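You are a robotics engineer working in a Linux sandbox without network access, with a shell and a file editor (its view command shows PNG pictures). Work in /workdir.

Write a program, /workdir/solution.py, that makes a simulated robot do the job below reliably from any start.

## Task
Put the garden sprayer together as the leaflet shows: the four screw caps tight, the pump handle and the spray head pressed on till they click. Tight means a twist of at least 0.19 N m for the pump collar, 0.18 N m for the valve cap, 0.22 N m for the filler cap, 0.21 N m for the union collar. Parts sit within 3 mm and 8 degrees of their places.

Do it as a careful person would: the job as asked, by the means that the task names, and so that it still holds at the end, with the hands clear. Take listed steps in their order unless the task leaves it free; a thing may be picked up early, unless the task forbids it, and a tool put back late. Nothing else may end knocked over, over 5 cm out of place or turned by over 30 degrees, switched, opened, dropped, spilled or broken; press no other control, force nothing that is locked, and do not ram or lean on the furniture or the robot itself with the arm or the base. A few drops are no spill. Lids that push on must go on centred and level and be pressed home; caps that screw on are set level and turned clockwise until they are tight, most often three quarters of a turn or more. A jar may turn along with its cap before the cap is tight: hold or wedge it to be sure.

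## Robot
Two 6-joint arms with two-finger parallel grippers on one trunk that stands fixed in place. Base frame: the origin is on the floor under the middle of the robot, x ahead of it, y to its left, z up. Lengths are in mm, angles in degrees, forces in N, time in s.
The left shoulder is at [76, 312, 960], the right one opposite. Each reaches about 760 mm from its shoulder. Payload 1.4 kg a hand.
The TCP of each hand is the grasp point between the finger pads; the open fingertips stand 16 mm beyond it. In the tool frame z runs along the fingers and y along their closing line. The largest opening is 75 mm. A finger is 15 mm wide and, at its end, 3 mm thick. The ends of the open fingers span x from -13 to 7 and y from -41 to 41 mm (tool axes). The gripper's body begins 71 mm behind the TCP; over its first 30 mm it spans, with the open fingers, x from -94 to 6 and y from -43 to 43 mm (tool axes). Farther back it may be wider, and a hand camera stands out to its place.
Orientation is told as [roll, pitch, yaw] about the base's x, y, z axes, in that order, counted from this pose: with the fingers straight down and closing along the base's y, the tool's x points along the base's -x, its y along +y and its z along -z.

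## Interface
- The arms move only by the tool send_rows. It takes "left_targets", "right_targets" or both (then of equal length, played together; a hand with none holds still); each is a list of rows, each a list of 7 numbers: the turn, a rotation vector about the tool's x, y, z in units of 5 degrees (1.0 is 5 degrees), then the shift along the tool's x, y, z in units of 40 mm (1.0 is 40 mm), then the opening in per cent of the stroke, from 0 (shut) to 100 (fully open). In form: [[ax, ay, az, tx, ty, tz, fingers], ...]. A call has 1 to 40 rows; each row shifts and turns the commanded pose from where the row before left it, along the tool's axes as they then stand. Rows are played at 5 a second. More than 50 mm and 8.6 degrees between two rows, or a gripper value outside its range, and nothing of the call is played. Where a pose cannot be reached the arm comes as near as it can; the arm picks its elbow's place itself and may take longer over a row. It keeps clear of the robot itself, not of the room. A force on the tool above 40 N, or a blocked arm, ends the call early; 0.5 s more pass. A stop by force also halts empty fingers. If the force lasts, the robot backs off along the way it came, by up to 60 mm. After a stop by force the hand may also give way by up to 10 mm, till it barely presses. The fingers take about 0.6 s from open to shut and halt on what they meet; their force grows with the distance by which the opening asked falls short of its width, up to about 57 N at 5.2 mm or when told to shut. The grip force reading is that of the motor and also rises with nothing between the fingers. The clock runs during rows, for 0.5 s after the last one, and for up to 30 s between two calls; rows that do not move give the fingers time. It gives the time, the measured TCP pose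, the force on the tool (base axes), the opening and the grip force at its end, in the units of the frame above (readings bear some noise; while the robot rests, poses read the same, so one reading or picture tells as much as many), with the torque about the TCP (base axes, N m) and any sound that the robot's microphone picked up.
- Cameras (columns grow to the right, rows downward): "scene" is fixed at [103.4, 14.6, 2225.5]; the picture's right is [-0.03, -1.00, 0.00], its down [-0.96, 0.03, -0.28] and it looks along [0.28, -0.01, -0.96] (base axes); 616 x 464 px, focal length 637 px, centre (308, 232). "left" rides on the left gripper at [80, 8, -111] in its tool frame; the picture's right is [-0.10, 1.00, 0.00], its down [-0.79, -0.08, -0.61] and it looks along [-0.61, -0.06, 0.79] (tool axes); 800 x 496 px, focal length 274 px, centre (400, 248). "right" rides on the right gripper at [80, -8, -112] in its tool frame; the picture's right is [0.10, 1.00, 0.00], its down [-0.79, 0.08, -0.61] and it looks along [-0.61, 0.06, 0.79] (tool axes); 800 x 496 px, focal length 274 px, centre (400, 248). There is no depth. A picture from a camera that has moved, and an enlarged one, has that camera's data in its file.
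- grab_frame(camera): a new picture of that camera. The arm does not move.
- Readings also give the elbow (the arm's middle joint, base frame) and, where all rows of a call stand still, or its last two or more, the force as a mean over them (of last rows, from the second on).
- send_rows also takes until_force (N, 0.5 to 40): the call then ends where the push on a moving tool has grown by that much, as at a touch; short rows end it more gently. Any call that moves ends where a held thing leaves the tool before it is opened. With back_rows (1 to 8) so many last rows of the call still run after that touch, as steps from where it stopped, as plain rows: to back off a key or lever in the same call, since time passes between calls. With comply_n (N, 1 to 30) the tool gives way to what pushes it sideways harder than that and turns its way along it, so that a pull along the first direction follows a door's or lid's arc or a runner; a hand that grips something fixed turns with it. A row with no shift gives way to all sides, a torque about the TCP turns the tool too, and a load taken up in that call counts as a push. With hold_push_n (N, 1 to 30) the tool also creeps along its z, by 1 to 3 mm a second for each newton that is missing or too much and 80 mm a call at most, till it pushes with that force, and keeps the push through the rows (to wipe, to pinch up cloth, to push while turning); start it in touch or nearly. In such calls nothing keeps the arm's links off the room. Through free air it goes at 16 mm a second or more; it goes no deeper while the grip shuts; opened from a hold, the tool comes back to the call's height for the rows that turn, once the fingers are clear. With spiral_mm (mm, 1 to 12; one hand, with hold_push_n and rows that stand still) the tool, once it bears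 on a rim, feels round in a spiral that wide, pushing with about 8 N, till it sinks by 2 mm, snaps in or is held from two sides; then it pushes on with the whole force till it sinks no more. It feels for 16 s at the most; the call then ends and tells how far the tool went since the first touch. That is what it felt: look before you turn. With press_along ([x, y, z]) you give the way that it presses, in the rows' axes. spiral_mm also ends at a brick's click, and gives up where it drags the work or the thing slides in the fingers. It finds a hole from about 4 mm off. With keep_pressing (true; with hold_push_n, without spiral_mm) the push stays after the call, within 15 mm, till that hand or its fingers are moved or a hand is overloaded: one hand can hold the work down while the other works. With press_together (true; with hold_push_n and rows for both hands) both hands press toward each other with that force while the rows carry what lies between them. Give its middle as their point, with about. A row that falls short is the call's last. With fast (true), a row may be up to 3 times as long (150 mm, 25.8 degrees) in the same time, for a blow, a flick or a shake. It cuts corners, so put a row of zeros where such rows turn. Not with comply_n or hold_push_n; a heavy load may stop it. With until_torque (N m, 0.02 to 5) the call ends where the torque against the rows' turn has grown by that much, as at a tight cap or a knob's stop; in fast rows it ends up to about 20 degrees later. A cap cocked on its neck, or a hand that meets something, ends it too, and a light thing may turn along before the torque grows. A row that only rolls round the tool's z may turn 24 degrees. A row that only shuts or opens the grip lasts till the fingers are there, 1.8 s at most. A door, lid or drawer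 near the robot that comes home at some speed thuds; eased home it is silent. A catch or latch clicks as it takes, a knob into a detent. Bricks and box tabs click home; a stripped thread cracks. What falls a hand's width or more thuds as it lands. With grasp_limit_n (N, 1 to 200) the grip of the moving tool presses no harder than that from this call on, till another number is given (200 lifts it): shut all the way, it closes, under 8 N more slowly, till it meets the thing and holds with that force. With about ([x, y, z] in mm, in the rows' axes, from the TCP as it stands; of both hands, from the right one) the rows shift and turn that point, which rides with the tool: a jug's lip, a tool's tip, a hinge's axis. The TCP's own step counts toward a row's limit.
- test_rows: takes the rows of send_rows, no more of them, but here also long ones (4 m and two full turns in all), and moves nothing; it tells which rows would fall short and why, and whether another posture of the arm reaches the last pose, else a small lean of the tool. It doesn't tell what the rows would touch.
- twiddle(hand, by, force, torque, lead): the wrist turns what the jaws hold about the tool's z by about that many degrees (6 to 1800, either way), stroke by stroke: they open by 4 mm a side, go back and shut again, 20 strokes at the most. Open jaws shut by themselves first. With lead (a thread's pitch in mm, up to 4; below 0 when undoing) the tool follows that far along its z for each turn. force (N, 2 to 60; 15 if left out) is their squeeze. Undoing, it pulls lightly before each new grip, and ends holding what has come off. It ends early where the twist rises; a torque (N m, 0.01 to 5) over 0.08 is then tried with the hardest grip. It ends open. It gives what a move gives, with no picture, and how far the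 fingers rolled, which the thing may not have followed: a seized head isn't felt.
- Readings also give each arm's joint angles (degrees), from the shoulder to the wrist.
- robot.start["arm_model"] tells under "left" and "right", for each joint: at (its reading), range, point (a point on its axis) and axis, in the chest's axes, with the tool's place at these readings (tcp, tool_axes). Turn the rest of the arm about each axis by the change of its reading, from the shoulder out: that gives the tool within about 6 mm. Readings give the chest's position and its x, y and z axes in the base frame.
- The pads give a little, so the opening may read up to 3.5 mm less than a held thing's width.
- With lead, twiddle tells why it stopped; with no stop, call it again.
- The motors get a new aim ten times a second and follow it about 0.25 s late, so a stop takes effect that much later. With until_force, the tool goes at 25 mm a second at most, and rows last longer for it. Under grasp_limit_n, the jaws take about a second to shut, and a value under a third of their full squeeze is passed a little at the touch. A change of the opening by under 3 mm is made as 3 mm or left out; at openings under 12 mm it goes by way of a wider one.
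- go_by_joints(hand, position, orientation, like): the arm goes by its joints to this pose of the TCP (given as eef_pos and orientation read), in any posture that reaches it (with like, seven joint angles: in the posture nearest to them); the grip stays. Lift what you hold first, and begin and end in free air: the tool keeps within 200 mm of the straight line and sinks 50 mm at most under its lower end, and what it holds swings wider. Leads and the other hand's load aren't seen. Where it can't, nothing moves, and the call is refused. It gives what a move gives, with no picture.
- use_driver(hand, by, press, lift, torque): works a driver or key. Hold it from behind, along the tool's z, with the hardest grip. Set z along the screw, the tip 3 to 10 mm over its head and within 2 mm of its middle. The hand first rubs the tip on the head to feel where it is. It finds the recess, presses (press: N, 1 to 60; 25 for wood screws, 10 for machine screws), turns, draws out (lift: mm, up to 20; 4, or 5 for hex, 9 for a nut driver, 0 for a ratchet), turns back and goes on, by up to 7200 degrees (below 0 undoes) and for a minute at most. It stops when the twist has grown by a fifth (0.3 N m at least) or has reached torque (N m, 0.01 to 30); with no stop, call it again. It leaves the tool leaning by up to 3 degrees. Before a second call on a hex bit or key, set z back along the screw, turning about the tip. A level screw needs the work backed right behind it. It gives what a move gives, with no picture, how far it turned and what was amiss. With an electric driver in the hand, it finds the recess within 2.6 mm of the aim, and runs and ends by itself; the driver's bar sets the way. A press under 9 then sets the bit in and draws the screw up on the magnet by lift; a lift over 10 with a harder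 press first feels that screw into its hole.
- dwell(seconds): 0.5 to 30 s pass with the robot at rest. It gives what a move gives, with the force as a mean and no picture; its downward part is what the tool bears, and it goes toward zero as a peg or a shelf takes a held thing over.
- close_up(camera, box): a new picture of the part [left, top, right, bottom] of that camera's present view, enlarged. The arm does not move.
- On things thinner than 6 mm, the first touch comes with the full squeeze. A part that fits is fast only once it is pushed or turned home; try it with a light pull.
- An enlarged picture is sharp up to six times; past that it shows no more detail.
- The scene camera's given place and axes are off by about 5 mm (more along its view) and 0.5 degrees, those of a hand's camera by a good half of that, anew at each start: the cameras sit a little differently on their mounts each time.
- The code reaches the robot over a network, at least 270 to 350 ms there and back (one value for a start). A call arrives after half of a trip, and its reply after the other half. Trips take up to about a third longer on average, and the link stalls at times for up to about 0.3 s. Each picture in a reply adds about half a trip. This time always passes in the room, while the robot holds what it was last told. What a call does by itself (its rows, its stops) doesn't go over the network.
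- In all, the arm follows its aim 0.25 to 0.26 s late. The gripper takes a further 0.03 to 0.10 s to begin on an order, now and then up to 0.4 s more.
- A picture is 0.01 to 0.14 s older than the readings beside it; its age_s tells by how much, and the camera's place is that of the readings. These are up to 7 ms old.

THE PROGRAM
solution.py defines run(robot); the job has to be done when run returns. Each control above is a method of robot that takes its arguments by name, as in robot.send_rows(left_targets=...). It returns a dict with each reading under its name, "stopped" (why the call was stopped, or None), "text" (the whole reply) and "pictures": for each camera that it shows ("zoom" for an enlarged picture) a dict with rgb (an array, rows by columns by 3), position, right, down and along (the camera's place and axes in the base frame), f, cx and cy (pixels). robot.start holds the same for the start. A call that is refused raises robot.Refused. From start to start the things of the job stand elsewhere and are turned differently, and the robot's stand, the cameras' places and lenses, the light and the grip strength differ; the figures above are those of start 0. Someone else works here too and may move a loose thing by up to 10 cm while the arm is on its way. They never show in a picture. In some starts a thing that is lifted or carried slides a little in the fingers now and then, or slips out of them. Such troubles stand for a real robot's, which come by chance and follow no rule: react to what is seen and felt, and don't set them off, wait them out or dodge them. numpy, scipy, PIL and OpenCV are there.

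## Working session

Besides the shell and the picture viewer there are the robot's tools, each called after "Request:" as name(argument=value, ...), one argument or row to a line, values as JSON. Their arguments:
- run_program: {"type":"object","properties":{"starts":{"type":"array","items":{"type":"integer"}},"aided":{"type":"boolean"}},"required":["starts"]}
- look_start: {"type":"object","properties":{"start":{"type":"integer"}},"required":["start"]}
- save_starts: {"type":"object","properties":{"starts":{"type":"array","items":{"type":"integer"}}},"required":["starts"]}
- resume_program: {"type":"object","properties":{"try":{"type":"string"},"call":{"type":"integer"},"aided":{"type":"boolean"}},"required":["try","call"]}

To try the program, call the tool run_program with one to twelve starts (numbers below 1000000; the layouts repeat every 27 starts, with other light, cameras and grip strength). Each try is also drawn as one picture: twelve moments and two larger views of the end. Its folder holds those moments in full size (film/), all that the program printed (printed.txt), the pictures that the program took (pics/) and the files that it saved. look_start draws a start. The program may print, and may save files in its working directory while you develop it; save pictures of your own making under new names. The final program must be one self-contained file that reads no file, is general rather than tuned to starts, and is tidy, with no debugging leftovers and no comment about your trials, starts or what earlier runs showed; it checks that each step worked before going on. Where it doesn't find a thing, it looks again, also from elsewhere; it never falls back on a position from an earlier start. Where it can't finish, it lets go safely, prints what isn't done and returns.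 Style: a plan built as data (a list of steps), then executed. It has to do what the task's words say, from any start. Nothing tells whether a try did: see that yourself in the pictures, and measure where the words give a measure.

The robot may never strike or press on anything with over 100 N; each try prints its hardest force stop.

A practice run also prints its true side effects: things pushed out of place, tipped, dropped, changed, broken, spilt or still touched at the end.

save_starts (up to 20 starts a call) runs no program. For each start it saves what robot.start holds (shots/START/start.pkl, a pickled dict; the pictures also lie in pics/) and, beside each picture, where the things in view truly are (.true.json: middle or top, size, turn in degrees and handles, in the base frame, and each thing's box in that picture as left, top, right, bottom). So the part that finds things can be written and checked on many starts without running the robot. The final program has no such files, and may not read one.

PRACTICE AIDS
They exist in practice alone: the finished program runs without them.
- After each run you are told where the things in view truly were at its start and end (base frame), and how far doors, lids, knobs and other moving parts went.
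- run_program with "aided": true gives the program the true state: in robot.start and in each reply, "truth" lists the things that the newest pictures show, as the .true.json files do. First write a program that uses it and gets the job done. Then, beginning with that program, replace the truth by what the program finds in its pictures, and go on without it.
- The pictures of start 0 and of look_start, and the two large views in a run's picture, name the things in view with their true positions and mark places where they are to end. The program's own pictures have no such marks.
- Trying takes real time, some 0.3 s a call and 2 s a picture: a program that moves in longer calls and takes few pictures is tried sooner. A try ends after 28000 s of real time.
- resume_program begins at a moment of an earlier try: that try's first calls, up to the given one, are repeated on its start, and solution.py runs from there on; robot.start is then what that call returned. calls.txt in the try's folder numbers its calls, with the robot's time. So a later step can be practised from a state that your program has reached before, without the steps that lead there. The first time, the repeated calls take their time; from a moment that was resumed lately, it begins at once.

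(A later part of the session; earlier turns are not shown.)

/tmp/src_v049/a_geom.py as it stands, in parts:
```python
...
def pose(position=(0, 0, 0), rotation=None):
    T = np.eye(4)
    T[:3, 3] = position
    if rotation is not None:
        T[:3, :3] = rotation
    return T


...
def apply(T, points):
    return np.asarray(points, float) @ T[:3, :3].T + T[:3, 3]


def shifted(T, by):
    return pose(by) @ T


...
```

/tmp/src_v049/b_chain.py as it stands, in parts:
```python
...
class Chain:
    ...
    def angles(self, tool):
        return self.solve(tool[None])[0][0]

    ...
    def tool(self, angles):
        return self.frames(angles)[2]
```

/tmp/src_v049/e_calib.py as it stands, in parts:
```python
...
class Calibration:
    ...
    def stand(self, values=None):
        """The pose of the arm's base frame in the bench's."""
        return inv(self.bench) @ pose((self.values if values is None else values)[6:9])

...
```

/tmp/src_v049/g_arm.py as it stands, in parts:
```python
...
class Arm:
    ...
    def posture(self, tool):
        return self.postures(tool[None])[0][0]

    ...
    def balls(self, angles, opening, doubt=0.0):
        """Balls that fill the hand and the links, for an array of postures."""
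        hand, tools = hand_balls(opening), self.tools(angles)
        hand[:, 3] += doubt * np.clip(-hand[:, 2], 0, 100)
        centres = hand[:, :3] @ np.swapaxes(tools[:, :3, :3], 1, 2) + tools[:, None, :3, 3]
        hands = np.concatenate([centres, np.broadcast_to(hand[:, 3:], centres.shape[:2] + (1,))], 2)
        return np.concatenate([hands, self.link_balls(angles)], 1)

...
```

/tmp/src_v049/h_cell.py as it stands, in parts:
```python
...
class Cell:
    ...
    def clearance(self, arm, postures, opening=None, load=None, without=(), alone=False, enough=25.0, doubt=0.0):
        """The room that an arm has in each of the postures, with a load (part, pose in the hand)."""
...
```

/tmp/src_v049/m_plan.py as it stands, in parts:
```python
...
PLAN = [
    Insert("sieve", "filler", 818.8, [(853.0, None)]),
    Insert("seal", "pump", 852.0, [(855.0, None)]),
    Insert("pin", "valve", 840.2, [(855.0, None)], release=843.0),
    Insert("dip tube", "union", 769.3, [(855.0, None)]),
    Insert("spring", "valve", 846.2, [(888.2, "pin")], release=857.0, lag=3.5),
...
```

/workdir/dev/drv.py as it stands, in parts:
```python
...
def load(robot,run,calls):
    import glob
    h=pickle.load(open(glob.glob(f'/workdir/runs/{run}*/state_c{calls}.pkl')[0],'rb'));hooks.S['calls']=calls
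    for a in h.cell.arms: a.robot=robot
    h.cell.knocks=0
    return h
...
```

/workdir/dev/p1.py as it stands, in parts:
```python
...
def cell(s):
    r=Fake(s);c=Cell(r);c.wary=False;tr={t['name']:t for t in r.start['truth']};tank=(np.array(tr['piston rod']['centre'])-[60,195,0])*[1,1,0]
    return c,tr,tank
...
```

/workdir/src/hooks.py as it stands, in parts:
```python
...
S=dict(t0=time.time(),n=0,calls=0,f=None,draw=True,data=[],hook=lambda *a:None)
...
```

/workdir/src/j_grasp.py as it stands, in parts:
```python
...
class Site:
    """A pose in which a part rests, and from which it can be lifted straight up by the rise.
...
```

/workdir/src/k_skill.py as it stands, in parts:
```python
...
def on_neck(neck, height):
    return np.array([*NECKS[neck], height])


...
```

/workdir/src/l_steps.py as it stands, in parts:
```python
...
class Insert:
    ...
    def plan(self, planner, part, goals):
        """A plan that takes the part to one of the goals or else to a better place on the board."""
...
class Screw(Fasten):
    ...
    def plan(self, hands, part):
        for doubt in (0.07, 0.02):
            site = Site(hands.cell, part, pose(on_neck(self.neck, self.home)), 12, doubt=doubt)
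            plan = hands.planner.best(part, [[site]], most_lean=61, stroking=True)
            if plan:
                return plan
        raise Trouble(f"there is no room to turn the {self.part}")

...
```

View /workdir/start0/pics/000_scene.png

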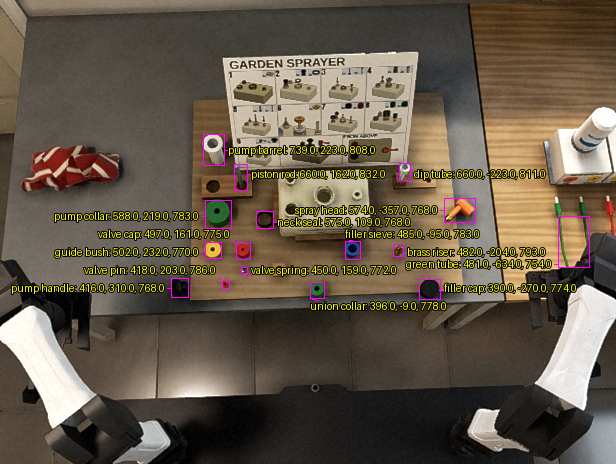

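```bash
cd /workdir; cp -r src /tmp/src_v052; for r in runs/049_* runs/048_*; do grep -hE 'travel (left|right)' $r/log.txt | awk '{for(i=1;i<=NF;i++) if($i=="travel"){s=$(i+4)$(i+5); gsub(/\[/,"",$(i+4)); v=$(i+4); if(v=="") v=$(i+5); if(v+0>6) print FILENAME, $0}}' ; done | head -20; cat dev/ed.py; python - <<'E'
import pickle,sys
sys.path.insert(0,'/workdir/dev');sys.path.insert(0,'/workdir/src')
from m_plan import *
import hooks
h=pickle.load(open('/workdir/runs/052_start3/state_c855.pkl','rb'))
a=h.cell.arms[0]
b=a.balls(a.angles[None],a.opening)[0]
c=apply(inv(a.calibration.stand()),b[:,:3])
d=np.hypot(c[:,0],c[:,1])-b[:,3]
i=np.argsort(d)[:5];print(c[i],d[i],b[i,3])
print(c[:,0].min(),c[:,1].min())
E
```

```text
- [ 340 69 c107] travel left 1 6 6.11 0.76] False
- [ 676 121 c273] travel left 1 18 7.43 1.66] False
- [1414 188 c588] travel left 1 16 6.85 0.9 ] False
- [2653 274 c1057] travel left 1 23 8.81 1.15] False
- [2770 308 c1089] travel left 1 24 7.74 0.59] False
- [2814 321 c1107] travel left 1 22 7.03 0.67] False
- [2948 337 c1176] travel left 1 21 6.78 1.08] False
- [1681 181 c678] travel left 1 19 9.43 2.32] False
- [ 560 92 c223] travel left 1 19 7.06 1.49] False
- [ 570 94 c232] travel right 1 8 73.67 17.64] out of reach
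- [ 571 94 c234] travel right 1 5 73.4 17.31] out of reach
- [ 572 94 c236] travel right 1 5 73.3 17.31] out of reach
- [ 622 102 c267] travel left 2 20 18.02 0.94] out of reach
- [ 623 102 c269] travel left 1 3 18.43 0.76] out of reach
- [ 623 103 c271] travel left 1 3 18.43 0.76] out of reach
- [ 796 130 c389] travel right 1 10 6.61 1.27] False
- [ 627 103 c253] travel left 3 31 8.68 1.91] False
- [1313 165 c552] travel left 2 27 6.47 0.85] False
- [2399 252 c937] travel right 1 11 6.11 1.55] False
- [1868 189 c730] travel left 2 28 8.83 0.6 ] False
def sub(f,a,b,n=1):
    f='/workdir/'+f;s=open(f).read(); assert a in s,(f,a); open(f,'w').write(s.replace(a,b,n))
def cut(f,a,b,new):
    f='/workdir/'+f;s=open(f).read();i=s.index(a);j=s.index(b,i) if b else len(s);open(f,'w').write(s[:i]+new+s[j:])
[[  27.77   34.94 1267.54]
 [  32.46   37.58 1281.54]
 [  15.58   50.68 1294.35]
 [  -4.54   53.26 1298.27]
 [  21.13   43.73 1244.04]] [34.3  38.66 39.02 39.45 40.83] [10.33 11.   14.   14.    7.74]
-80.55386105247106 34.93813391167769
```

```bash
cd /workdir; cat src/i_find.py
```

```text
from h_cell import *

# --------------------------------------------------------------------------------------
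# Finding the loose parts
# --------------------------------------------------------------------------------------

# Middle and spread of each colour, as the logarithms of red to green, blue to green and
# brightness, counted from those of the board.
TINTS = {
    "blue": ((-0.63, 1.0, -0.8), (0.35, 0.4, 9)), "green": ((-0.98, -0.4, -0.8), (0.35, 0.4, 9)),
    "red": ((1.2, 0.13, -0.7), (0.45, 0.2, 9)), "orange": ((0.6, -0.33, 0), (0.24, 0.28, 9)),
    "yellow": ((0.03, -0.8, 0), (0.15, 0.32, 0.7)), "brass": ((0.2, -0.75, -0.6), (0.22, 0.33, 1.0)),
    "black": ((-0.16, 0.28, -1.8), (0.2, 0.18, 0.75)), "white": ((-0.15, 0.2, 0.55), (0.12, 0.14, 0.6)),
    "grey": ((-0.13, 0.21, -0.35), (0.12, 0.12, 0.5)), "steel": ((-0.13, 0.2, -0.3), (0.16, 0.18, 1.1)),
}


def shades(colours):
    logs = np.log(colours + 8)
    return np.stack([logs[..., 0] - logs[..., 1], logs[..., 2] - logs[..., 1], logs.mean(-1)], -1)


def tinted(shade, colour):
    middle, spread = TINTS[colour]
    return np.minimum(1.5 * np.exp(-0.5 * np.sum(((shade - middle) / spread) ** 2, -1)), 1).astype(np.float32)


def oddness(shade, usual):
    return 1 - np.exp(-0.5 * np.sum(((shade - usual) / (0.12, 0.12, 0.35)) ** 2, -1))


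def glitter(view):
    """How far each pixel lies among edges of all directions, as on bright wire."""
    corners = cv2.cornerMinEigenVal(np.log(view.smooth(0.8).mean(2) + 25), 9)
    return corners / (corners + 0.004)


def named(things, name):
    return next(thing for thing in things if thing.name == name)


class Ground:
    """The bench's top as a grid of cells."""

    PITCH = 3.0

    def __init__(self, bench):
        xs, ys = np.arange(-243, 240, self.PITCH), np.arange(-480, 481, self.PITCH)
        self.shape = len(xs), len(ys)
        self.points = np.stack(np.meshgrid(xs, ys, [TABLE], indexing="ij"), -1).reshape(-1, 3)
        for level in (BOARD, 771.0, 779.5, 785.0, TANK_TOP - 0.5):
            below = self.points * [1, 1, 0] + UP * (level - 0.5)
            self.points[np.any([thing.distance(below, 1.0) < 0 for thing in bench], axis=0), 2] = level
        above = self.points + 4 * UP
        self.open = np.all([thing.distance(above, 3.0) > 2 for thing in bench], axis=0)

    def blur(self, values, sigma):
        grid = np.asarray(values, np.float32).reshape(*self.shape, -1)
        return cv2.GaussianBlur(grid, (0, 0), sigma / self.PITCH).reshape(np.shape(values))

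    def match(self, signs, part):
        """How well the signs round each cell fill a resting part's footprint, of any heading, and end there."""
        reach = int((part.size + 15) / self.PITCH)
        distances = self.PITCH * np.hypot(*np.mgrid[-reach:reach + 1, -reach:reach + 1])
        grid, matches = signs.reshape(self.shape).astype(np.float32), []
        for rest in part.rests:
            radii = np.linalg.norm((part.skin[::3] - part.middle) @ rest[:2].T, axis=1)
            inside = np.exp(-0.5 * ((distances[..., None] - radii) / 2.5) ** 2).sum(-1) / np.maximum(distances, 4)
            around = np.abs(distances - radii.max() - 11) < 4
            matches.append(cv2.filter2D(grid, -1, inside / inside.sum() - 0.4 * around / around.sum()))
        return np.max(matches, axis=0).ravel()

    def levels(self, points):
        cells = np.clip(np.rint((points - self.points[0])[..., :2] / self.PITCH).astype(int), 0, np.subtract(self.shape, 1))
        return self.points[:, 2].reshape(self.shape)[cells[..., 0], cells[..., 1]]

    def near(self, spot, radius):
        return np.linalg.norm(self.points[:, :2] - spot[:2], axis=1) < radius

    def under(self, part, margin):
        """The cells on which a part lies."""
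        cells = self.near(part.centre, part.size + margin)
        cells[cells] = cdist(self.points[cells, :2], apply(part.pose, part.skin)[:, :2]).min(1) < margin
        return cells


class Survey:
    """What some views show of the ground, and the parts that lie on it."""

    def __init__(self, ground, things):
        self.ground, self.things, self.views, self.boards = ground, things, [], []
        self.cover = np.zeros(len(ground.points))
        self.tints = {colour: np.zeros(len(ground.points)) for colour in TINTS}

    def add(self, view):
        ground = self.ground
        points = ground.points + 4 * UP
        seen = ground.open & view.sees(points, self.things)
        pixels = view.project(points)[0]
        shade = shades(sample(view.smooth(0.8), pixels))
        board = seen & (ground.points[:, 2] == BOARD)
        if board.sum() > 300:
            self.boards.append(np.median(shade[board], 0))
        elif self.boards:
            self.boards.append(self.boards[-1])
        else:
            return
        shade -= self.boards[-1]
        odd = np.zeros(len(points))
        for level in np.unique(ground.points[seen, 2]):
            cells = seen & (ground.points[:, 2] == level)
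            usual = np.median(shade[cells], 0)
            for sigma in (60, 25):
                alike = cells * (1 - oddness(shade, usual))
                usual = ground.blur(shade * alike[:, None], sigma) / (ground.blur(alike, sigma)[:, None] + 1e-6)
            odd += cells * oddness(shade, usual)
        sight = view.eye - points
        weight = seen * np.minimum(view.f / np.linalg.norm(sight, axis=1) / 1.3, 1) * np.minimum(unit(sight)[:, 2] / 0.6, 1)
        self.cover += weight
        for colour, total in self.tints.items():
            cue = sample(glitter(view), view.project(points + 4 * UP)[0]) if colour == "steel" else odd
            total += weight * cue * tinted(shade, colour)
        view.forget()
        self.views.append(view)

    def spots(self, part, taken, count):
        """The places that look most like the part's colour and shape."""
        signs = self.tints[COLOURS[part.name]] / (self.cover + 0.3) * ~taken
        left, spots = self.ground.match(signs, part) * self.ground.open, []
        least = max(0.25 * left.max(), 0.015)
        while len(spots) < count and left.max() > least:
            spot = self.ground.points[np.argmax(left)].copy()
            for _ in range(3):
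                cells = self.ground.near(spot, part.size + 5)
                spot[:2] = np.average(self.ground.points[cells, :2], 0, signs[cells] ** 2 + 1e-9)
            left[self.ground.near(self.ground.points[np.argmax(left)], 1.2 * part.size + 8)] = 0
            spots.append(spot)
        return spots

    def closely(self, part, point):
        """Whether two of the views are close ones of a part at a point."""
        return sum(view.shows(view.project(point)[0]) and view.f / np.linalg.norm(view.eye - point)
                   > 0.7 * view.size[1] / (3 * part.size + 70) for view in self.views) > 1

    def views_of(self, part, spot, middle):
        """The sharpest views of a spot, cut round a middle; they heed the edges beside the part's colour."""
        around = spot + np.array([[0, 0, 10], [8, 0, 8], [-8, 0, 8], [0, 8, 8], [0, -8, 8], [0, 0, 20]])
        worth = [view.sees(around, self.things).mean() * view.f / np.linalg.norm(view.eye - spot) for view in self.views]
        views, colour = [], COLOURS[part.name]
        for i in [i for i in np.argsort(worth)[::-1][:4] if worth[i] > 0.5]:
            view = self.views[i].cut(middle, 1.7 * part.size + 25)
            shade = shades(view.smooth(0.8))
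            view.tint = tinted(shade - self.boards[i], colour)
            if colour == "steel":
                view.tint = cv2.blur(view.tint, (7, 7)) * glitter(view) ** 2
            elif colour in ("white", "grey"):
                usual = cv2.medianBlur(cv2.resize(view.rgb, (48, 48), interpolation=cv2.INTER_AREA), 21)
                usual = shades(cv2.resize(usual, tuple(view.size)).astype(np.float32))
                view.tint *= np.sqrt(oddness(shade, usual))
            view.tint = cv2.blur(cv2.morphologyEx(view.tint, cv2.MORPH_CLOSE, np.ones((5, 5))), (3, 3))
            view.heed = 0.15 + cv2.blur(cv2.dilate(view.tint, np.ones((9, 9))), (5, 5))
            views.append(view)
        return views

    def lying(self, part, spot, rest, uneven):
        """Turns and middles with which a part lies near a spot, in about one of its ways of resting."""
        random, count = np.random.default_rng(0), 2500
        lean = uneven * 0.3 * random.normal(size=(count, 3)) * [1, 1, 0] * (random.random((count, 1)) < 0.7)
        turns = rot(lean) @ rot(np.outer(random.uniform(0, 2 * np.pi, count), UP)) @ rest
        middles = spot + (3 + part.size / 4) * random.normal(size=(count, 3)) * [1, 1, 0]
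        middles[:, 2] = (random.choice(self.ground.points[self.ground.near(spot, part.size), 2], count)
                         - (turns[:, 2] @ (part.outposts - part.middle).T).min(1))
        return turns, middles

    def leaning(self, part, spot):
        """Turns and middles with which a part stands on the ground near a spot and leans on something higher."""
        random, count = np.random.default_rng(0), 60000
        turns = Rotation.from_quat(random.normal(size=(count, 4))).as_matrix()
        middles = (spot + (5 + part.size / 2) * random.normal(size=(count, 3))) * [1, 1, 0]
        placed = (part.outposts - part.middle) @ np.swapaxes(turns, 1, 2) + middles[:, None]
        levels = self.ground.levels(placed)
        depths = levels - placed[..., 2]
        middles[:, 2] = depths.max(1)
        feet = depths[np.arange(count), placed[..., 2].argmin(1)] > middles[:, 2] - 6
        propped = np.ptp(levels, axis=1) > 1
        kept = np.argsort(~(feet & propped), kind="stable")[:8000]
        return turns[kept], middles[kept]

    def standing_out(self, part, view, spot):
        """Where a view has a part's colour in a patch no wider than the part, and not on the leaflet."""
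        pixels = np.stack(np.meshgrid(*(np.arange(0, size, 4) for size in view.size)), -1)
        leaflet = named(self.things, "leaflet").hides(view.eye, view.eye + 900 * view.rays(pixels.reshape(-1, 2)))
        leaflet = cv2.dilate(leaflet.reshape(pixels.shape[:2]).astype(np.float32), np.ones((3, 3)))
        tint = view.tint * (1 - 0.8 * cv2.resize(leaflet, tuple(view.size)))
        return tint + 0.3 - 0.8 * cv2.GaussianBlur(tint, (0, 0), part.radius * view.f / np.linalg.norm(view.eye - spot))

    def filling(self, part, views, tints, turns, middles, uneven):
        """Poses near the given ones in which the part lies best within the views' tints."""
        random, points = np.random.default_rng(1), part.outposts - part.middle
        for keep, jitter in ((120, 1.0), (40, 0.5), (40, 0.0)):
            placed = points @ np.swapaxes(turns, 1, 2) + middles[:, None]
            scores = sum(np.mean(np.where(view.shows(pixels), sample(tint, pixels), 0.4), 1)
                         for view, tint in zip(views, tints) for pixels in [view.project(placed)[0]])
            best = np.argsort(-scores)[:keep]
            if jitter:
                best, noise = np.repeat(best, 1600 // keep), jitter * random.normal(size=(2, 1600 // keep * keep, 3))
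                turns = rot(noise[0] * [0.07 * uneven, 0.07 * uneven, 0.1]) @ turns[best]
                middles = middles[best] + noise[1] * [2, 2, 1.5 * uneven]
        return [(scores[i] / len(views), pose(middles[i] - turns[i] @ part.middle, turns[i])) for i in best]

    def guesses(self, part, spot, views, uneven):
        """The likeliest poses, unlike each other, in which the part can rest near a spot."""
        def unlike(found, count, apart):
            kept, used = [], 2 if part.round else slice(3)
            for score, place in sorted(found, key=lambda f: -f[0]):
                if all(np.linalg.norm(place[:3, used] - other[:3, used]) > apart for _, other in kept):
                    kept.append((score, place))
            return kept[:count]

        span = np.arange(-2, 3) * 1.5
        shifts = np.array([pose([x, y, z]) for x in span for y in span for z in span[1:4]])
        found, tints = [], [view.tint for view in views]
        families = [(tints, *self.lying(part, spot, rest, uneven)) for rest in part.rests]
        if uneven:
            families.append(([self.standing_out(part, view, spot) for view in views], *self.leaning(part, spot)))
        for family in families:
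            for filled, place in unlike(self.filling(part, views, *family, uneven), 4, 0.2):
                lying = part.round and abs(place[2, 2]) < 0.6
                for part.pose in [place] + ([turned(place, np.pi * UP, apply(place, part.middle))] if lying else []):
                    edges = [Edges(view, part, (), 5, 60) for view in views]
                    scores = sum(likeness(e.view, [e], shifts, 2.5) for e in edges if len(e)) + np.zeros(len(shifts))
                    found.append((filled + 2 * scores.max() / len(views), shifts[np.argmax(scores)] @ part.pose))
        return [place for _, place in unlike(found, 5, 0.3)]

    def judge(self, part, place, views, rough):
        """Fits a part from a pose near its own, and weighs what the views show of it."""
        part.pose, eyes = place, [view.pose for view in views]
        Fit(views, [part], [([part], twists(part.centre, 2, 6 if rough else 3))], (4, 2), self.things, 5)
        cameras = [([view], twists(view.eye, 0.4, 0.05)) for view in views]
        fit = Fit(views, [part], [([part], twists(part.centre, 1.5, 2))] + cameras, (1.5,), self.things, 5)
        skin, colours = apply(part.pose, part.outposts), [np.zeros(1)]
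        for view, before in zip(views, eyes):
            colours.append(sample(view.tint, view.project(skin)[0])[view.sees(skin, self.things)])
            view.pose = before
        colour = max(float(np.concatenate(colours).mean()), 0.4 * (part.pale and part.near_home()))
        evidence = sum(np.sum((g.hits - part.crispness + 0.1) * g.telling * g.depth / g.view.f) for g in fit.groups)
        sharp = [unit(part.centre - view.eye) for view in views if fit.support(view=view)[1] > 15
                 and part.size * view.f / np.linalg.norm(part.centre - view.eye) > 21]
        parallax = max((angle_between(a, b) for a in sharp for b in sharp), default=0)
        return Finding(part, part.pose, evidence * colour ** 2, fit.support()[0] - part.crispness, colour, parallax)

    def either_way(self, part, place, views, rough):
        """The finding for a pose or, as a cap looks much the same end for end, for the reversed one."""
        finding = self.judge(part, place, views, rough)
        if finding.surplus < -0.1 or part.reversible or not part.round:
            return finding
        return max(finding, self.judge(part, part.reversed(finding.pose), views, True), key=lambda found: found.evidence)

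    def findings(self, part, expected, spots):
        """What speaks for the part being in the expected poses or, failing that, at the spots."""
        findings = []
        for place in expected:
            middle, top = apply(place, part.middle), apply(place, part.outposts)[:, 2].max()
            views = self.views_of(part, np.array([*middle[:2], top - 8]), middle)
            findings += [self.either_way(part, place, views, True)] if views else []
        for spot in spots:
            if any(finding.sure for finding in findings):
                break
            views = self.views_of(part, spot, spot + UP * part.size / 2)
            uneven = np.ptp(self.ground.points[self.ground.near(spot, part.size + 4), 2]) > 1
            for place in self.guesses(part, spot, views, uneven) if views else ():
                findings.append(self.either_way(part, place, views, uneven))
        return findings


class Finding(namedtuple("Finding", "part pose evidence surplus colour parallax")):
    """A pose that a part may have. The surplus is the share of its outline seen beyond what is needed."""

    @property
    def fair(self):
        least_colour = np.interp(self.surplus, [0.2, 0.4], [0.33, 0.18])
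        return self.surplus > 0.06 and self.colour > least_colour and self.evidence > 0 and self.parallax > 12

    @property
    def sure(self):
        return self.surplus > 0.26 and self.colour > 0.45 and self.parallax > 20


class Finder:
    """Looks for the lost parts with the hands' cameras."""

    def __init__(self, cell):
        self.cell, self.ground = cell, Ground(cell.bench)

    def lost(self):
        return [part for part in self.cell.parts.values() if part.state == "lost"]

    def search(self, wanted, views=()):
        """While parts are missing, the arms keep well above the bench."""
        before = {part: part.centre for part in wanted if part.placed}
        for arm in self.cell.arms:
            self.cell.park(arm)
        self.cell.wary = True
        try:
            self.look_for(wanted, views)
        finally:
            self.cell.wary = False
        for part, centre in before.items():
            part.trusted = np.linalg.norm(part.centre - centre) < 3

    def expected(self, part):
        """Where a part was last, and where it may have been put."""
        places = [part.pose] * part.placed + [pose(STANDS[name]) for name in STANDS if name == part.name]
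        return places + [pose(part.home[:3, 3], rot(swing(part.axis, UP)) @ part.pose[:3, :3])] * bool(part.placed and part.near_home())

    def look_for(self, wanted, views):
        """Looks first where the wanted parts were last, then round there, then all over the bench."""
        cell, ground = self.cell, self.ground
        survey, inspected = Survey(ground, cell.things()), []
        for view in views:
            survey.add(view)
        last = {part: self.expected(part) for part in self.lost()}
        for part in (part for part in wanted if part.placed):
            spot = ground.points[np.argmin(np.linalg.norm((ground.points - part.centre)[:, :2], axis=1))]
            self.inspect(survey, part, apply(part.home, UP * part.height) if part.near_home() else spot + UP * min(part.size / 2, 15))
            inspected.append((part, spot))
        self.accept(survey, last, 0, inspected)
        x, y, _ = ground.points.T
        bench = (x < 185) & (np.abs(y) < 410)
        around = np.any([ground.near(part.centre, 135) if part.placed else bench for part in wanted], axis=0)
        for region, cover in ((around, 1.3), (bench, 1.3), (ground.open, 2.6)):
            if all(part.state != "lost" for part in wanted):
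                return
            self.sweep(survey, region * np.maximum(cover - survey.cover, 0), cover)
            self.accept(survey, last, 3, inspected)
            for part in wanted * 3:
                spots = survey.spots(part, self.taken(inspected, part), 1) if part.state == "lost" else []
                for spot in spots:
                    self.inspect(survey, part, spot + UP * min(part.size / 2, 15))
                    inspected.append((part, spot))
                    self.accept(survey, last, 0, inspected)

    def scan(self, survey, target, field, earlier, across=False):
        """Takes a view with the nearer arm, or with the one across the bench."""
        arm = self.cell.arms[int((target[1] < 0) != across)]
        for arm in (arm, self.cell.other(arm)):
            try:
                return survey.add(self.cell.scan(arm, target, field, earlier))
            except Trouble as trouble:
                log("scan", trouble)  #D
                self.cell.park(arm)

    def sweep(self, survey, need, cover):
        """Takes views of the ground where it has been seen least."""
        need = need * self.ground.open
        for _ in range(10):
            lack = self.ground.blur(np.minimum(need, np.maximum(cover - survey.cover, 0)), 35)
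            target = self.ground.points[np.argmax(lack * self.ground.open)]
            if lack.max() < 0.12:
                return
            log("sweep", target, lack.max())  #D
            earlier = [view for view in survey.views if view.sees(target[None] + 9 * UP, survey.things)[0]]
            self.scan(survey, target + 12 * UP, 320, earlier)
            need = need * np.where(self.ground.near(target, 70), 0.4, 1)

    def inspect(self, survey, part, target):
        """Takes two close views of a place; near the bench's middle, one with each arm."""
        log("inspect", part.name, target)  #D
        first = len(survey.views)
        for across in (False, abs(target[1]) < 100):
            self.scan(survey, target, 3 * part.size + 70, survey.views[first:], across)

    def taken(self, inspected=(), part=None):
        """The cells on which known parts lie, or where a part has been looked for in vain."""
        cells = [self.ground.under(p, 7) for p in self.cell.parts.values() if p.state == "loose"]
        cells += [self.ground.near(spot, part.size + 8) for p, spot in inspected if p is part]
        return np.any(cells + [~self.ground.open], axis=0)

    def accept(self, survey, last, count, inspected):
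        """Takes the best findings for true, while they are sure or have been seen from near."""
        while True:
            findings, taken, before = [], self.taken(), len(self.lost())
            for part in self.lost():
                place = part.pose
                spots = [spot for p, spot in inspected[-1:] if COLOURS[p.name] == COLOURS[part.name]]
                findings += survey.findings(part, last[part], spots + survey.spots(part, taken, count))
                part.pose = place
            claimed = []
            for finding in sorted(findings, key=lambda f: -f.evidence):
                part, centre = finding.part, apply(finding.pose, finding.part.middle)
                rivals = [other for other in claimed if other[0] is part or np.linalg.norm(other[1] - centre) < 15]
                claimed += [] if rivals else [(part, centre)]
                closely = survey.closely(part, centre)
                if not rivals: log("  finding", part.name, centre, angle_between(finding.pose[:3, 2], UP), np.array(finding[2:]), closely)  #D
                if not rivals and (finding.sure or finding.fair and closely) and not self.clashes(part, finding.pose):
                    part.pose, part.state, part.placed = self.settled(part, finding.pose), "loose", True
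                    survey.things.append(part)
            if len(self.lost()) in (0, before):
                return

    def clashes(self, part, place):
        """Whether a part in this pose would lie deep inside another, in a neck or the leaflet's prop, or under the table."""
        skin = apply(place, part.skin)
        others = [(other, 1.5) for other in self.cell.parts.values() if other.state == "loose"]
        others += [(named(self.cell.bench, "prop"), 1.5), (named(self.cell.bench, "necks"), -1.0)]
        return skin[:, 2].min() < TABLE - 4 or any(np.mean(other.distance(skin, 3.0) < near) > 0.3 for other, near in others)

    def settled(self, part, place):
        """A pose as found, made to lie on the ground where that is level."""
        part.pose = place
        if part.reversible and part.axis[2] < 0:
            part.pose = part.reversed(place)
        levels = self.ground.points[self.ground.under(part, 3), 2]
        if len(levels) and np.ptp(levels) < 1 and part.round:
            for rest in part.rests:
                wanted = unit(part.axis * [1, 1, 0]) * np.sqrt(max(1 - rest[2, 2] ** 2, 0)) + UP * rest[2, 2]
                laid = part.laid(rot(swing(part.axis, wanted)) @ part.pose[:3, :3], np.array([*part.centre[:2], levels[0]]))
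                if angle_between(part.axis, wanted) < 7 and abs(apply(laid, part.middle)[2] - part.centre[2]) < 3:
                    return laid
        return part.pose
```

```bash
cd /workdir; grep -E 'out of reach, appr' runs/0[345]*/log.txt | grep -v 052_start3/ | cut -c1-260 | awk -F: '{c[$1]++; if(c[$1]<=2) print}' | head -30
```

```text
runs/030_start2/log.txt:[1447 197 c1615]   TEXT right hand out of reach, approached as far as the arm can: row 1 (row 1: the arm would meet the robot's body; short by 8.0 mm and 1.0 degrees)
runs/038_start184/log.txt:[1588 233 c674]   TEXT right hand out of reach, approached as far as the arm can: row 1 (row 1: the arm can't take that pose from this posture; short by 0.0 mm and 3.0 degrees)
runs/038_start184/log.txt:[2352 290 c949]   TEXT right hand out of reach, approached as far as the arm can: row 1 (row 1: the arm can't take that pose from this posture; short by 0.0 mm and 4.0 degrees)
runs/048_start190/log.txt:[1436 207 c598]   TEXT left hand out of reach, approached as far as the arm can: row 1 (row 1: the arm can't take that pose from this posture; short by 0.0 mm and 3.0 degrees)
runs/048_start192/log.txt:[ 371  69 c91]   TEXT left hand out of reach, approached as far as the arm can: row 11 (row 11: the arm would meet the robot's body; short by 14.0 mm and 6.0 degrees)
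runs/048_start192/log.txt:[ 372  69 c93]   TEXT left hand out of reach, approached as far as the arm can: row 1 (row 1: the arm would meet the robot's body; short by 11.0 mm and 4.0 degrees)
runs/048_start200/log.txt:[  68  15 c27]   TEXT right hand out of reach, approached as far as the arm can: row 3 (row 3: the arm would meet the robot's body; short by 4.0 mm and 0.0 degrees)
runs/049_start202/log.txt:[ 570  94 c232]   TEXT right hand out of reach, approached as far as the arm can: row 5 (row 5: the arm would meet the robot's body; short by 13.0 mm and 3.0 degrees)
runs/049_start202/log.txt:[ 571  94 c234]   TEXT right hand out of reach, approached as far as the arm can: row 1 (row 1: the arm would meet the robot's body; short by 10.0 mm and 3.0 degrees)
runs/049_start213/log.txt:[1842 181 c700]   TEXT right hand out of reach, approached as far as the arm can: row 1 (row 1: the arm can't take that pose from this posture; short by 0.0 mm and 3.0 degrees)
runs/052_start20/log.txt:[1380 239 c645]   TEXT left hand out of reach, approached as far as the arm can: row 16 (row 16: the arm would meet the robot's body; short by 4.0 mm and 3.0 degrees)
runs/052_start20/log.txt:[1381 239 c647]   TEXT left hand out of reach, approached as far as the arm can: row 2 (row 2: the arm would meet the robot's body; short by 6.0 mm and 5.0 degrees)
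runs/052_start8/log.txt:[1460 239 c700]   TEXT left hand out of reach, approached as far as the arm can: row 8 (row 8: the arm would meet the robot's body; short by 5.0 mm and 1.0 degrees)
runs/052_start8/log.txt:[1461 239 c702]   TEXT left hand out of reach, approached as far as the arm can: row 1 (row 1: the arm would meet the robot's body; short by 5.0 mm and 1.0 degrees)
```

```bash
cd /workdir; f(){ grep -E "c($2)\]" runs/$1/log.txt | grep -v ' pic ' | cut -c1-170 | head -9; echo; }; f 048_start192 '8[6-9]|9[0-6]'; f 048_start200 '2[3-9]|30'; f 049_start202 '22[6-9]|23[0-9]';  f 049_start202 '26[3-9]|27[0-4]'; f 052_start20 '64[2-9]'; f 052_start8 '69[7-9]|70[0-4]'; f 038_start184 '67[1-7]'
```

```text
[ 364  67 c86]   orient left (0.5783132530120482, 166) (1.0046172215741167, 0.225187813491763) tank (0.6842105263157895, 19) (0.4642857142857143, 56)
[ 366  68 c87]   finding pin [-88.75 282.4  785.89] 0.24 [42.3   0.39  0.78 45.21] True
[ 366  68 c87]   finding barrel [ 60.62 264.23 808.37] 2.44 [-2.23 -0.42  0.16 73.93] False
[ 366  69 c87]   finding barrel [ 60.62 264.23 808.37] 2.44 [-2.23 -0.42  0.16 73.93] False
[ 366  69 c87] inspect spring [-170.12  264.61  767.87]
[ 368  69 c88] travel left 1 5 [3.67 0.56] False
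[ 369  69 c89]   orient left (0.7551020408163265, 98) (0.3801718647100957, 0.1815568746731761) tank (0.5555555555555556, 9) (1.0, 7)
[ 371  69 c91]   TEXT left hand out of reach, approached as far as the arm can: row 11 (row 11: the arm would meet the robot's body; short by 14.0 mm and 6.0 degrees)
[ 371  69 c91] travel left 1 9 [18.32  8.34] out of reach

[  62  15 c23] sweep [-243.  -27.  750.] 1.117915
[  64  15 c24] travel right 2 22 [1.53 0.25] False
[  65  15 c25]   orient right (0.6792452830188679, 106) (2.6967192892924485, 0.25318892655991954) tank (0.6666666666666666, 18) (0.6571428571428571, 35)
[  67  15 c26] sweep [ -84. -363.  750.] 0.64600515
[  68  15 c27]   TEXT right hand out of reach, approached as far as the arm can: row 3 (row 3: the arm would meet the robot's body; short by 4.0 mm and 0.0 degrees)
[  68  15 c27] travel right 3 26 [269.01  25.7 ] out of reach
[  70  15 c29] travel right 2 20 [1.15 0.32] False
[  71  16 c30]   orient right (0.6925465838509317, 322) (1.451097053498502, 0.2649984483732995) tank (0.4666666666666667, 30) (0.6557377049180327, 61)

[ 565  94 c226] travel left 1 16 [4.65 0.75] False
[ 565  94 c227]   orient left (0.7441860465116279, 129) (0.8378992042680481, 0.2901787179606843) tank (0.8, 5) (0.0, 0)
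[ 566  94 c228] sweep [ -6. 282. 762.] 0.5271562
[ 567  94 c229] travel left 1 5 [0.99 0.3 ] False
[ 568  94 c230]   orient left (0.7066666666666667, 375) (0.5212690754395405, 0.12834452362295448) tank (0.8974358974358975, 39) (0.8064516129032258, 31)
[ 569  94 c231] sweep [-243. -189.  750.] 0.43403456
[ 570  94 c232]   TEXT right hand out of reach, approached as far as the arm can: row 5 (row 5: the arm would meet the robot's body; short by 13.0 mm and 3.0 degrees)
[ 570  94 c232] travel right 1 8 [73.67 17.64] out of reach
[ 571  94 c234]   TEXT right hand out of reach, approached as far as the arm can: row 1 (row 1: the arm would meet the robot's body; short by 10.0 mm and 3.0 degrees)

[ 617 102 c263]   finding dip tube [-191.56 -410.56  750.19] 89.85 [-0.74 -0.15  0.21 76.77] True
[ 617 102 c263] inspect dip tube [-229.19  331.31  765.  ]
[ 618 102 c264] travel left 1 9 [3.43 0.81] False
[ 619 102 c265]   orient left (0.6995073891625616, 203) (0.28205793748654423, 0.5704996250506598) tank (0.75, 16) (0.4827586206896552, 29)
[ 622 102 c267]   TEXT left hand out of reach, approached as far as the arm can: row 18 (row 18: the arm would meet the robot's body; short by 12.0 mm and 0.0 degrees)
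[ 622 102 c267] travel left 2 20 [18.02  0.94] out of reach
[ 622 102 c268] resync refused it found no way there; nothing moved
[ 623 102 c269]   TEXT left hand out of reach, approached as far as the arm can: row 1 (row 1: the arm would meet the robot's body; short by 8.0 mm and 1.0 degrees)
[ 623 102 c269] travel left 1 3 [18.43  0.76] out of reach

[1377 239 c642] travel right 1 17 [1.22 0.53] False
[1378 239 c643]   orient right (0.9646017699115044, 113) (2.5427789901773923, 0.6158168909140069) tank (1.0, 4) (0.0, 0)
[1379 239 c644] sweep [-243.  480.  750.] 0.6864395
[1380 239 c645]   TEXT left hand out of reach, approached as far as the arm can: row 16 (row 16: the arm would meet the robot's body; short by 4.0 mm and 3.0 degrees)
[1380 239 c645] travel left 1 13 [10.15 10.05] out of reach
[1381 239 c647]   TEXT left hand out of reach, approached as far as the arm can: row 2 (row 2: the arm would meet the robot's body; short by 6.0 mm and 5.0 degrees)
[1381 239 c647] travel left 1 4 [10.13  9.58] out of reach
[1382 239 c649]   TEXT left hand out of reach, approached as far as the arm can: row 2 (row 2: the arm would meet the robot's body; short by 6.0 mm and 5.0 degrees)
[1382 239 c649] travel left 1 4 [10.08  9.48] out of reach

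[1456 238 c697] travel left 1 13 [1.7  0.32] False
[1457 239 c698]   orient left (0.8208092485549133, 173) (0.34686112300245425, 0.5918428931425127) tank (0.85, 20) (0.9444444444444444, 18)
[1460 239 c700]   TEXT left hand out of reach, approached as far as the arm can: row 8 (row 8: the arm would meet the robot's body; short by 5.0 mm and 1.0 degrees)
[1460 239 c700] travel left 1 9 [8.54 1.71] out of reach
[1461 239 c702]   TEXT left hand out of reach, approached as far as the arm can: row 1 (row 1: the arm would meet the robot's body; short by 5.0 mm and 1.0 degrees)
[1461 239 c702] travel left 1 3 [8.32 1.74] out of reach
[1462 239 c704]   TEXT left hand out of reach, approached as far as the arm can: row 1 (row 1: the arm would meet the robot's body; short by 5.0 mm and 1.0 degrees)
[1462 239 c704] travel left 1 3 [8.3  1.66] out of reach
[1462 239 c704] scan the left arm doesn't get where it should

[1580 233 c671]   gripped 43.1 of 43.9
[1583 233 c672]   TEXT stopped in row 3 (right hand): the torque grew by the amount asked; the commanded pose is now the measured one
[1583 233 c672]  stroke -0.89 True -0.1 [-4.7 -2.  -3.2]
[1586 233 c673]    more 10.03 0.49 [ 5.5  2.7 -0.5]
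[1588 233 c674]   TEXT right hand out of reach, approached as far as the arm can: row 1 (row 1: the arm can't take that pose from this posture; short by 0.0 mm and 3.0 de
[1591 234 c677]   cap (0.8181818181818182, 231) [  0.19   0.84 841.79] 0.25
```

```bash
cd /workdir; cat > dev/g4.py <<'E'
import pickle,sys,glob
sys.path.insert(0,'/workdir/dev');sys.path.insert(0,'/workdir/src')
from m_plan import *
import hooks
hooks.S['f']=open('/dev/null','w')
h=pickle.load(open('/workdir/runs/052_start23/state_c224.pkl','rb'))
cell=h.cell;part=cell.parts['pin'];self=PLAN[2]
rise = self.above - self.release + 12
goals = [Site(cell, part, pose(on_neck(self.neck, self.release)), rise + 5, 0)]
grasp,pick,put=self.plan(h.planner,part,goals)
arm=pick.arm
print(grasp.label,pick.back,pick.opening,pick.tool[:3].round(2),arm.opening,arm.tool[:3].round(2))
for s in (0,.25,.5,.75,1,1.5,2):
    q=arm.posture(shifted(pick.tool,pick.back*s));print(s,cell.clearance(arm,q,pick.opening),cell.clearance(arm,q,75))
print(cell.clearance(arm,arm.angles))
E
python dev/g4.py; grep -E 'c(19[0-9]|20[0-9]|21[0-5])\]' runs/052_start23/log.txt | grep -E 'travel|DROP|TROUBLE' | cut -c1-150
```

```text
(1.0, 3, 90, 23.0, 13.5, 14.0) [ 1.92  4.81 44.7 ] 13.0 [[ -0.97  -0.23  -0.07 -66.85]
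 [ -0.22   0.96  -0.17 124.72]
 [  0.1   -0.15  -0.98 780.93]] 12.6 [[ -0.95  -0.26  -0.15 -84.21]
 [ -0.21   0.94  -0.28 111.8 ]
 [  0.22  -0.23  -0.95 842.93]]
0 [1.18] [-22.36]
0.25 [5.07] [-18.99]
0.5 [8.96] [-18.25]
0.75 [12.11] [-17.18]
1 [13.15] [-15.89]
1.5 [16.46] [-0.19]
2 [25.] [8.56]
[5.17]
[ 523  89 c193] DROP pin [  34.94   94.32 1009.48]
[ 526  89 c195] TROUBLE fit the pin : the pin has slipped out of the fingers
[ 531  89 c200] travel left 1 16 [1.06 0.12] False
[ 533  89 c201] travel left 1 13 [2.48 0.37] False
[ 537  90 c204] travel right 1 19 [0.67 0.4 ] False
[ 542  91 c207] travel left 1 7 [0.39 0.19] False
[ 546  91 c210] travel left 1 10 [3.47 0.99] False
[ 549  92 c213] travel right 1 5 [2.18 0.54] False
```

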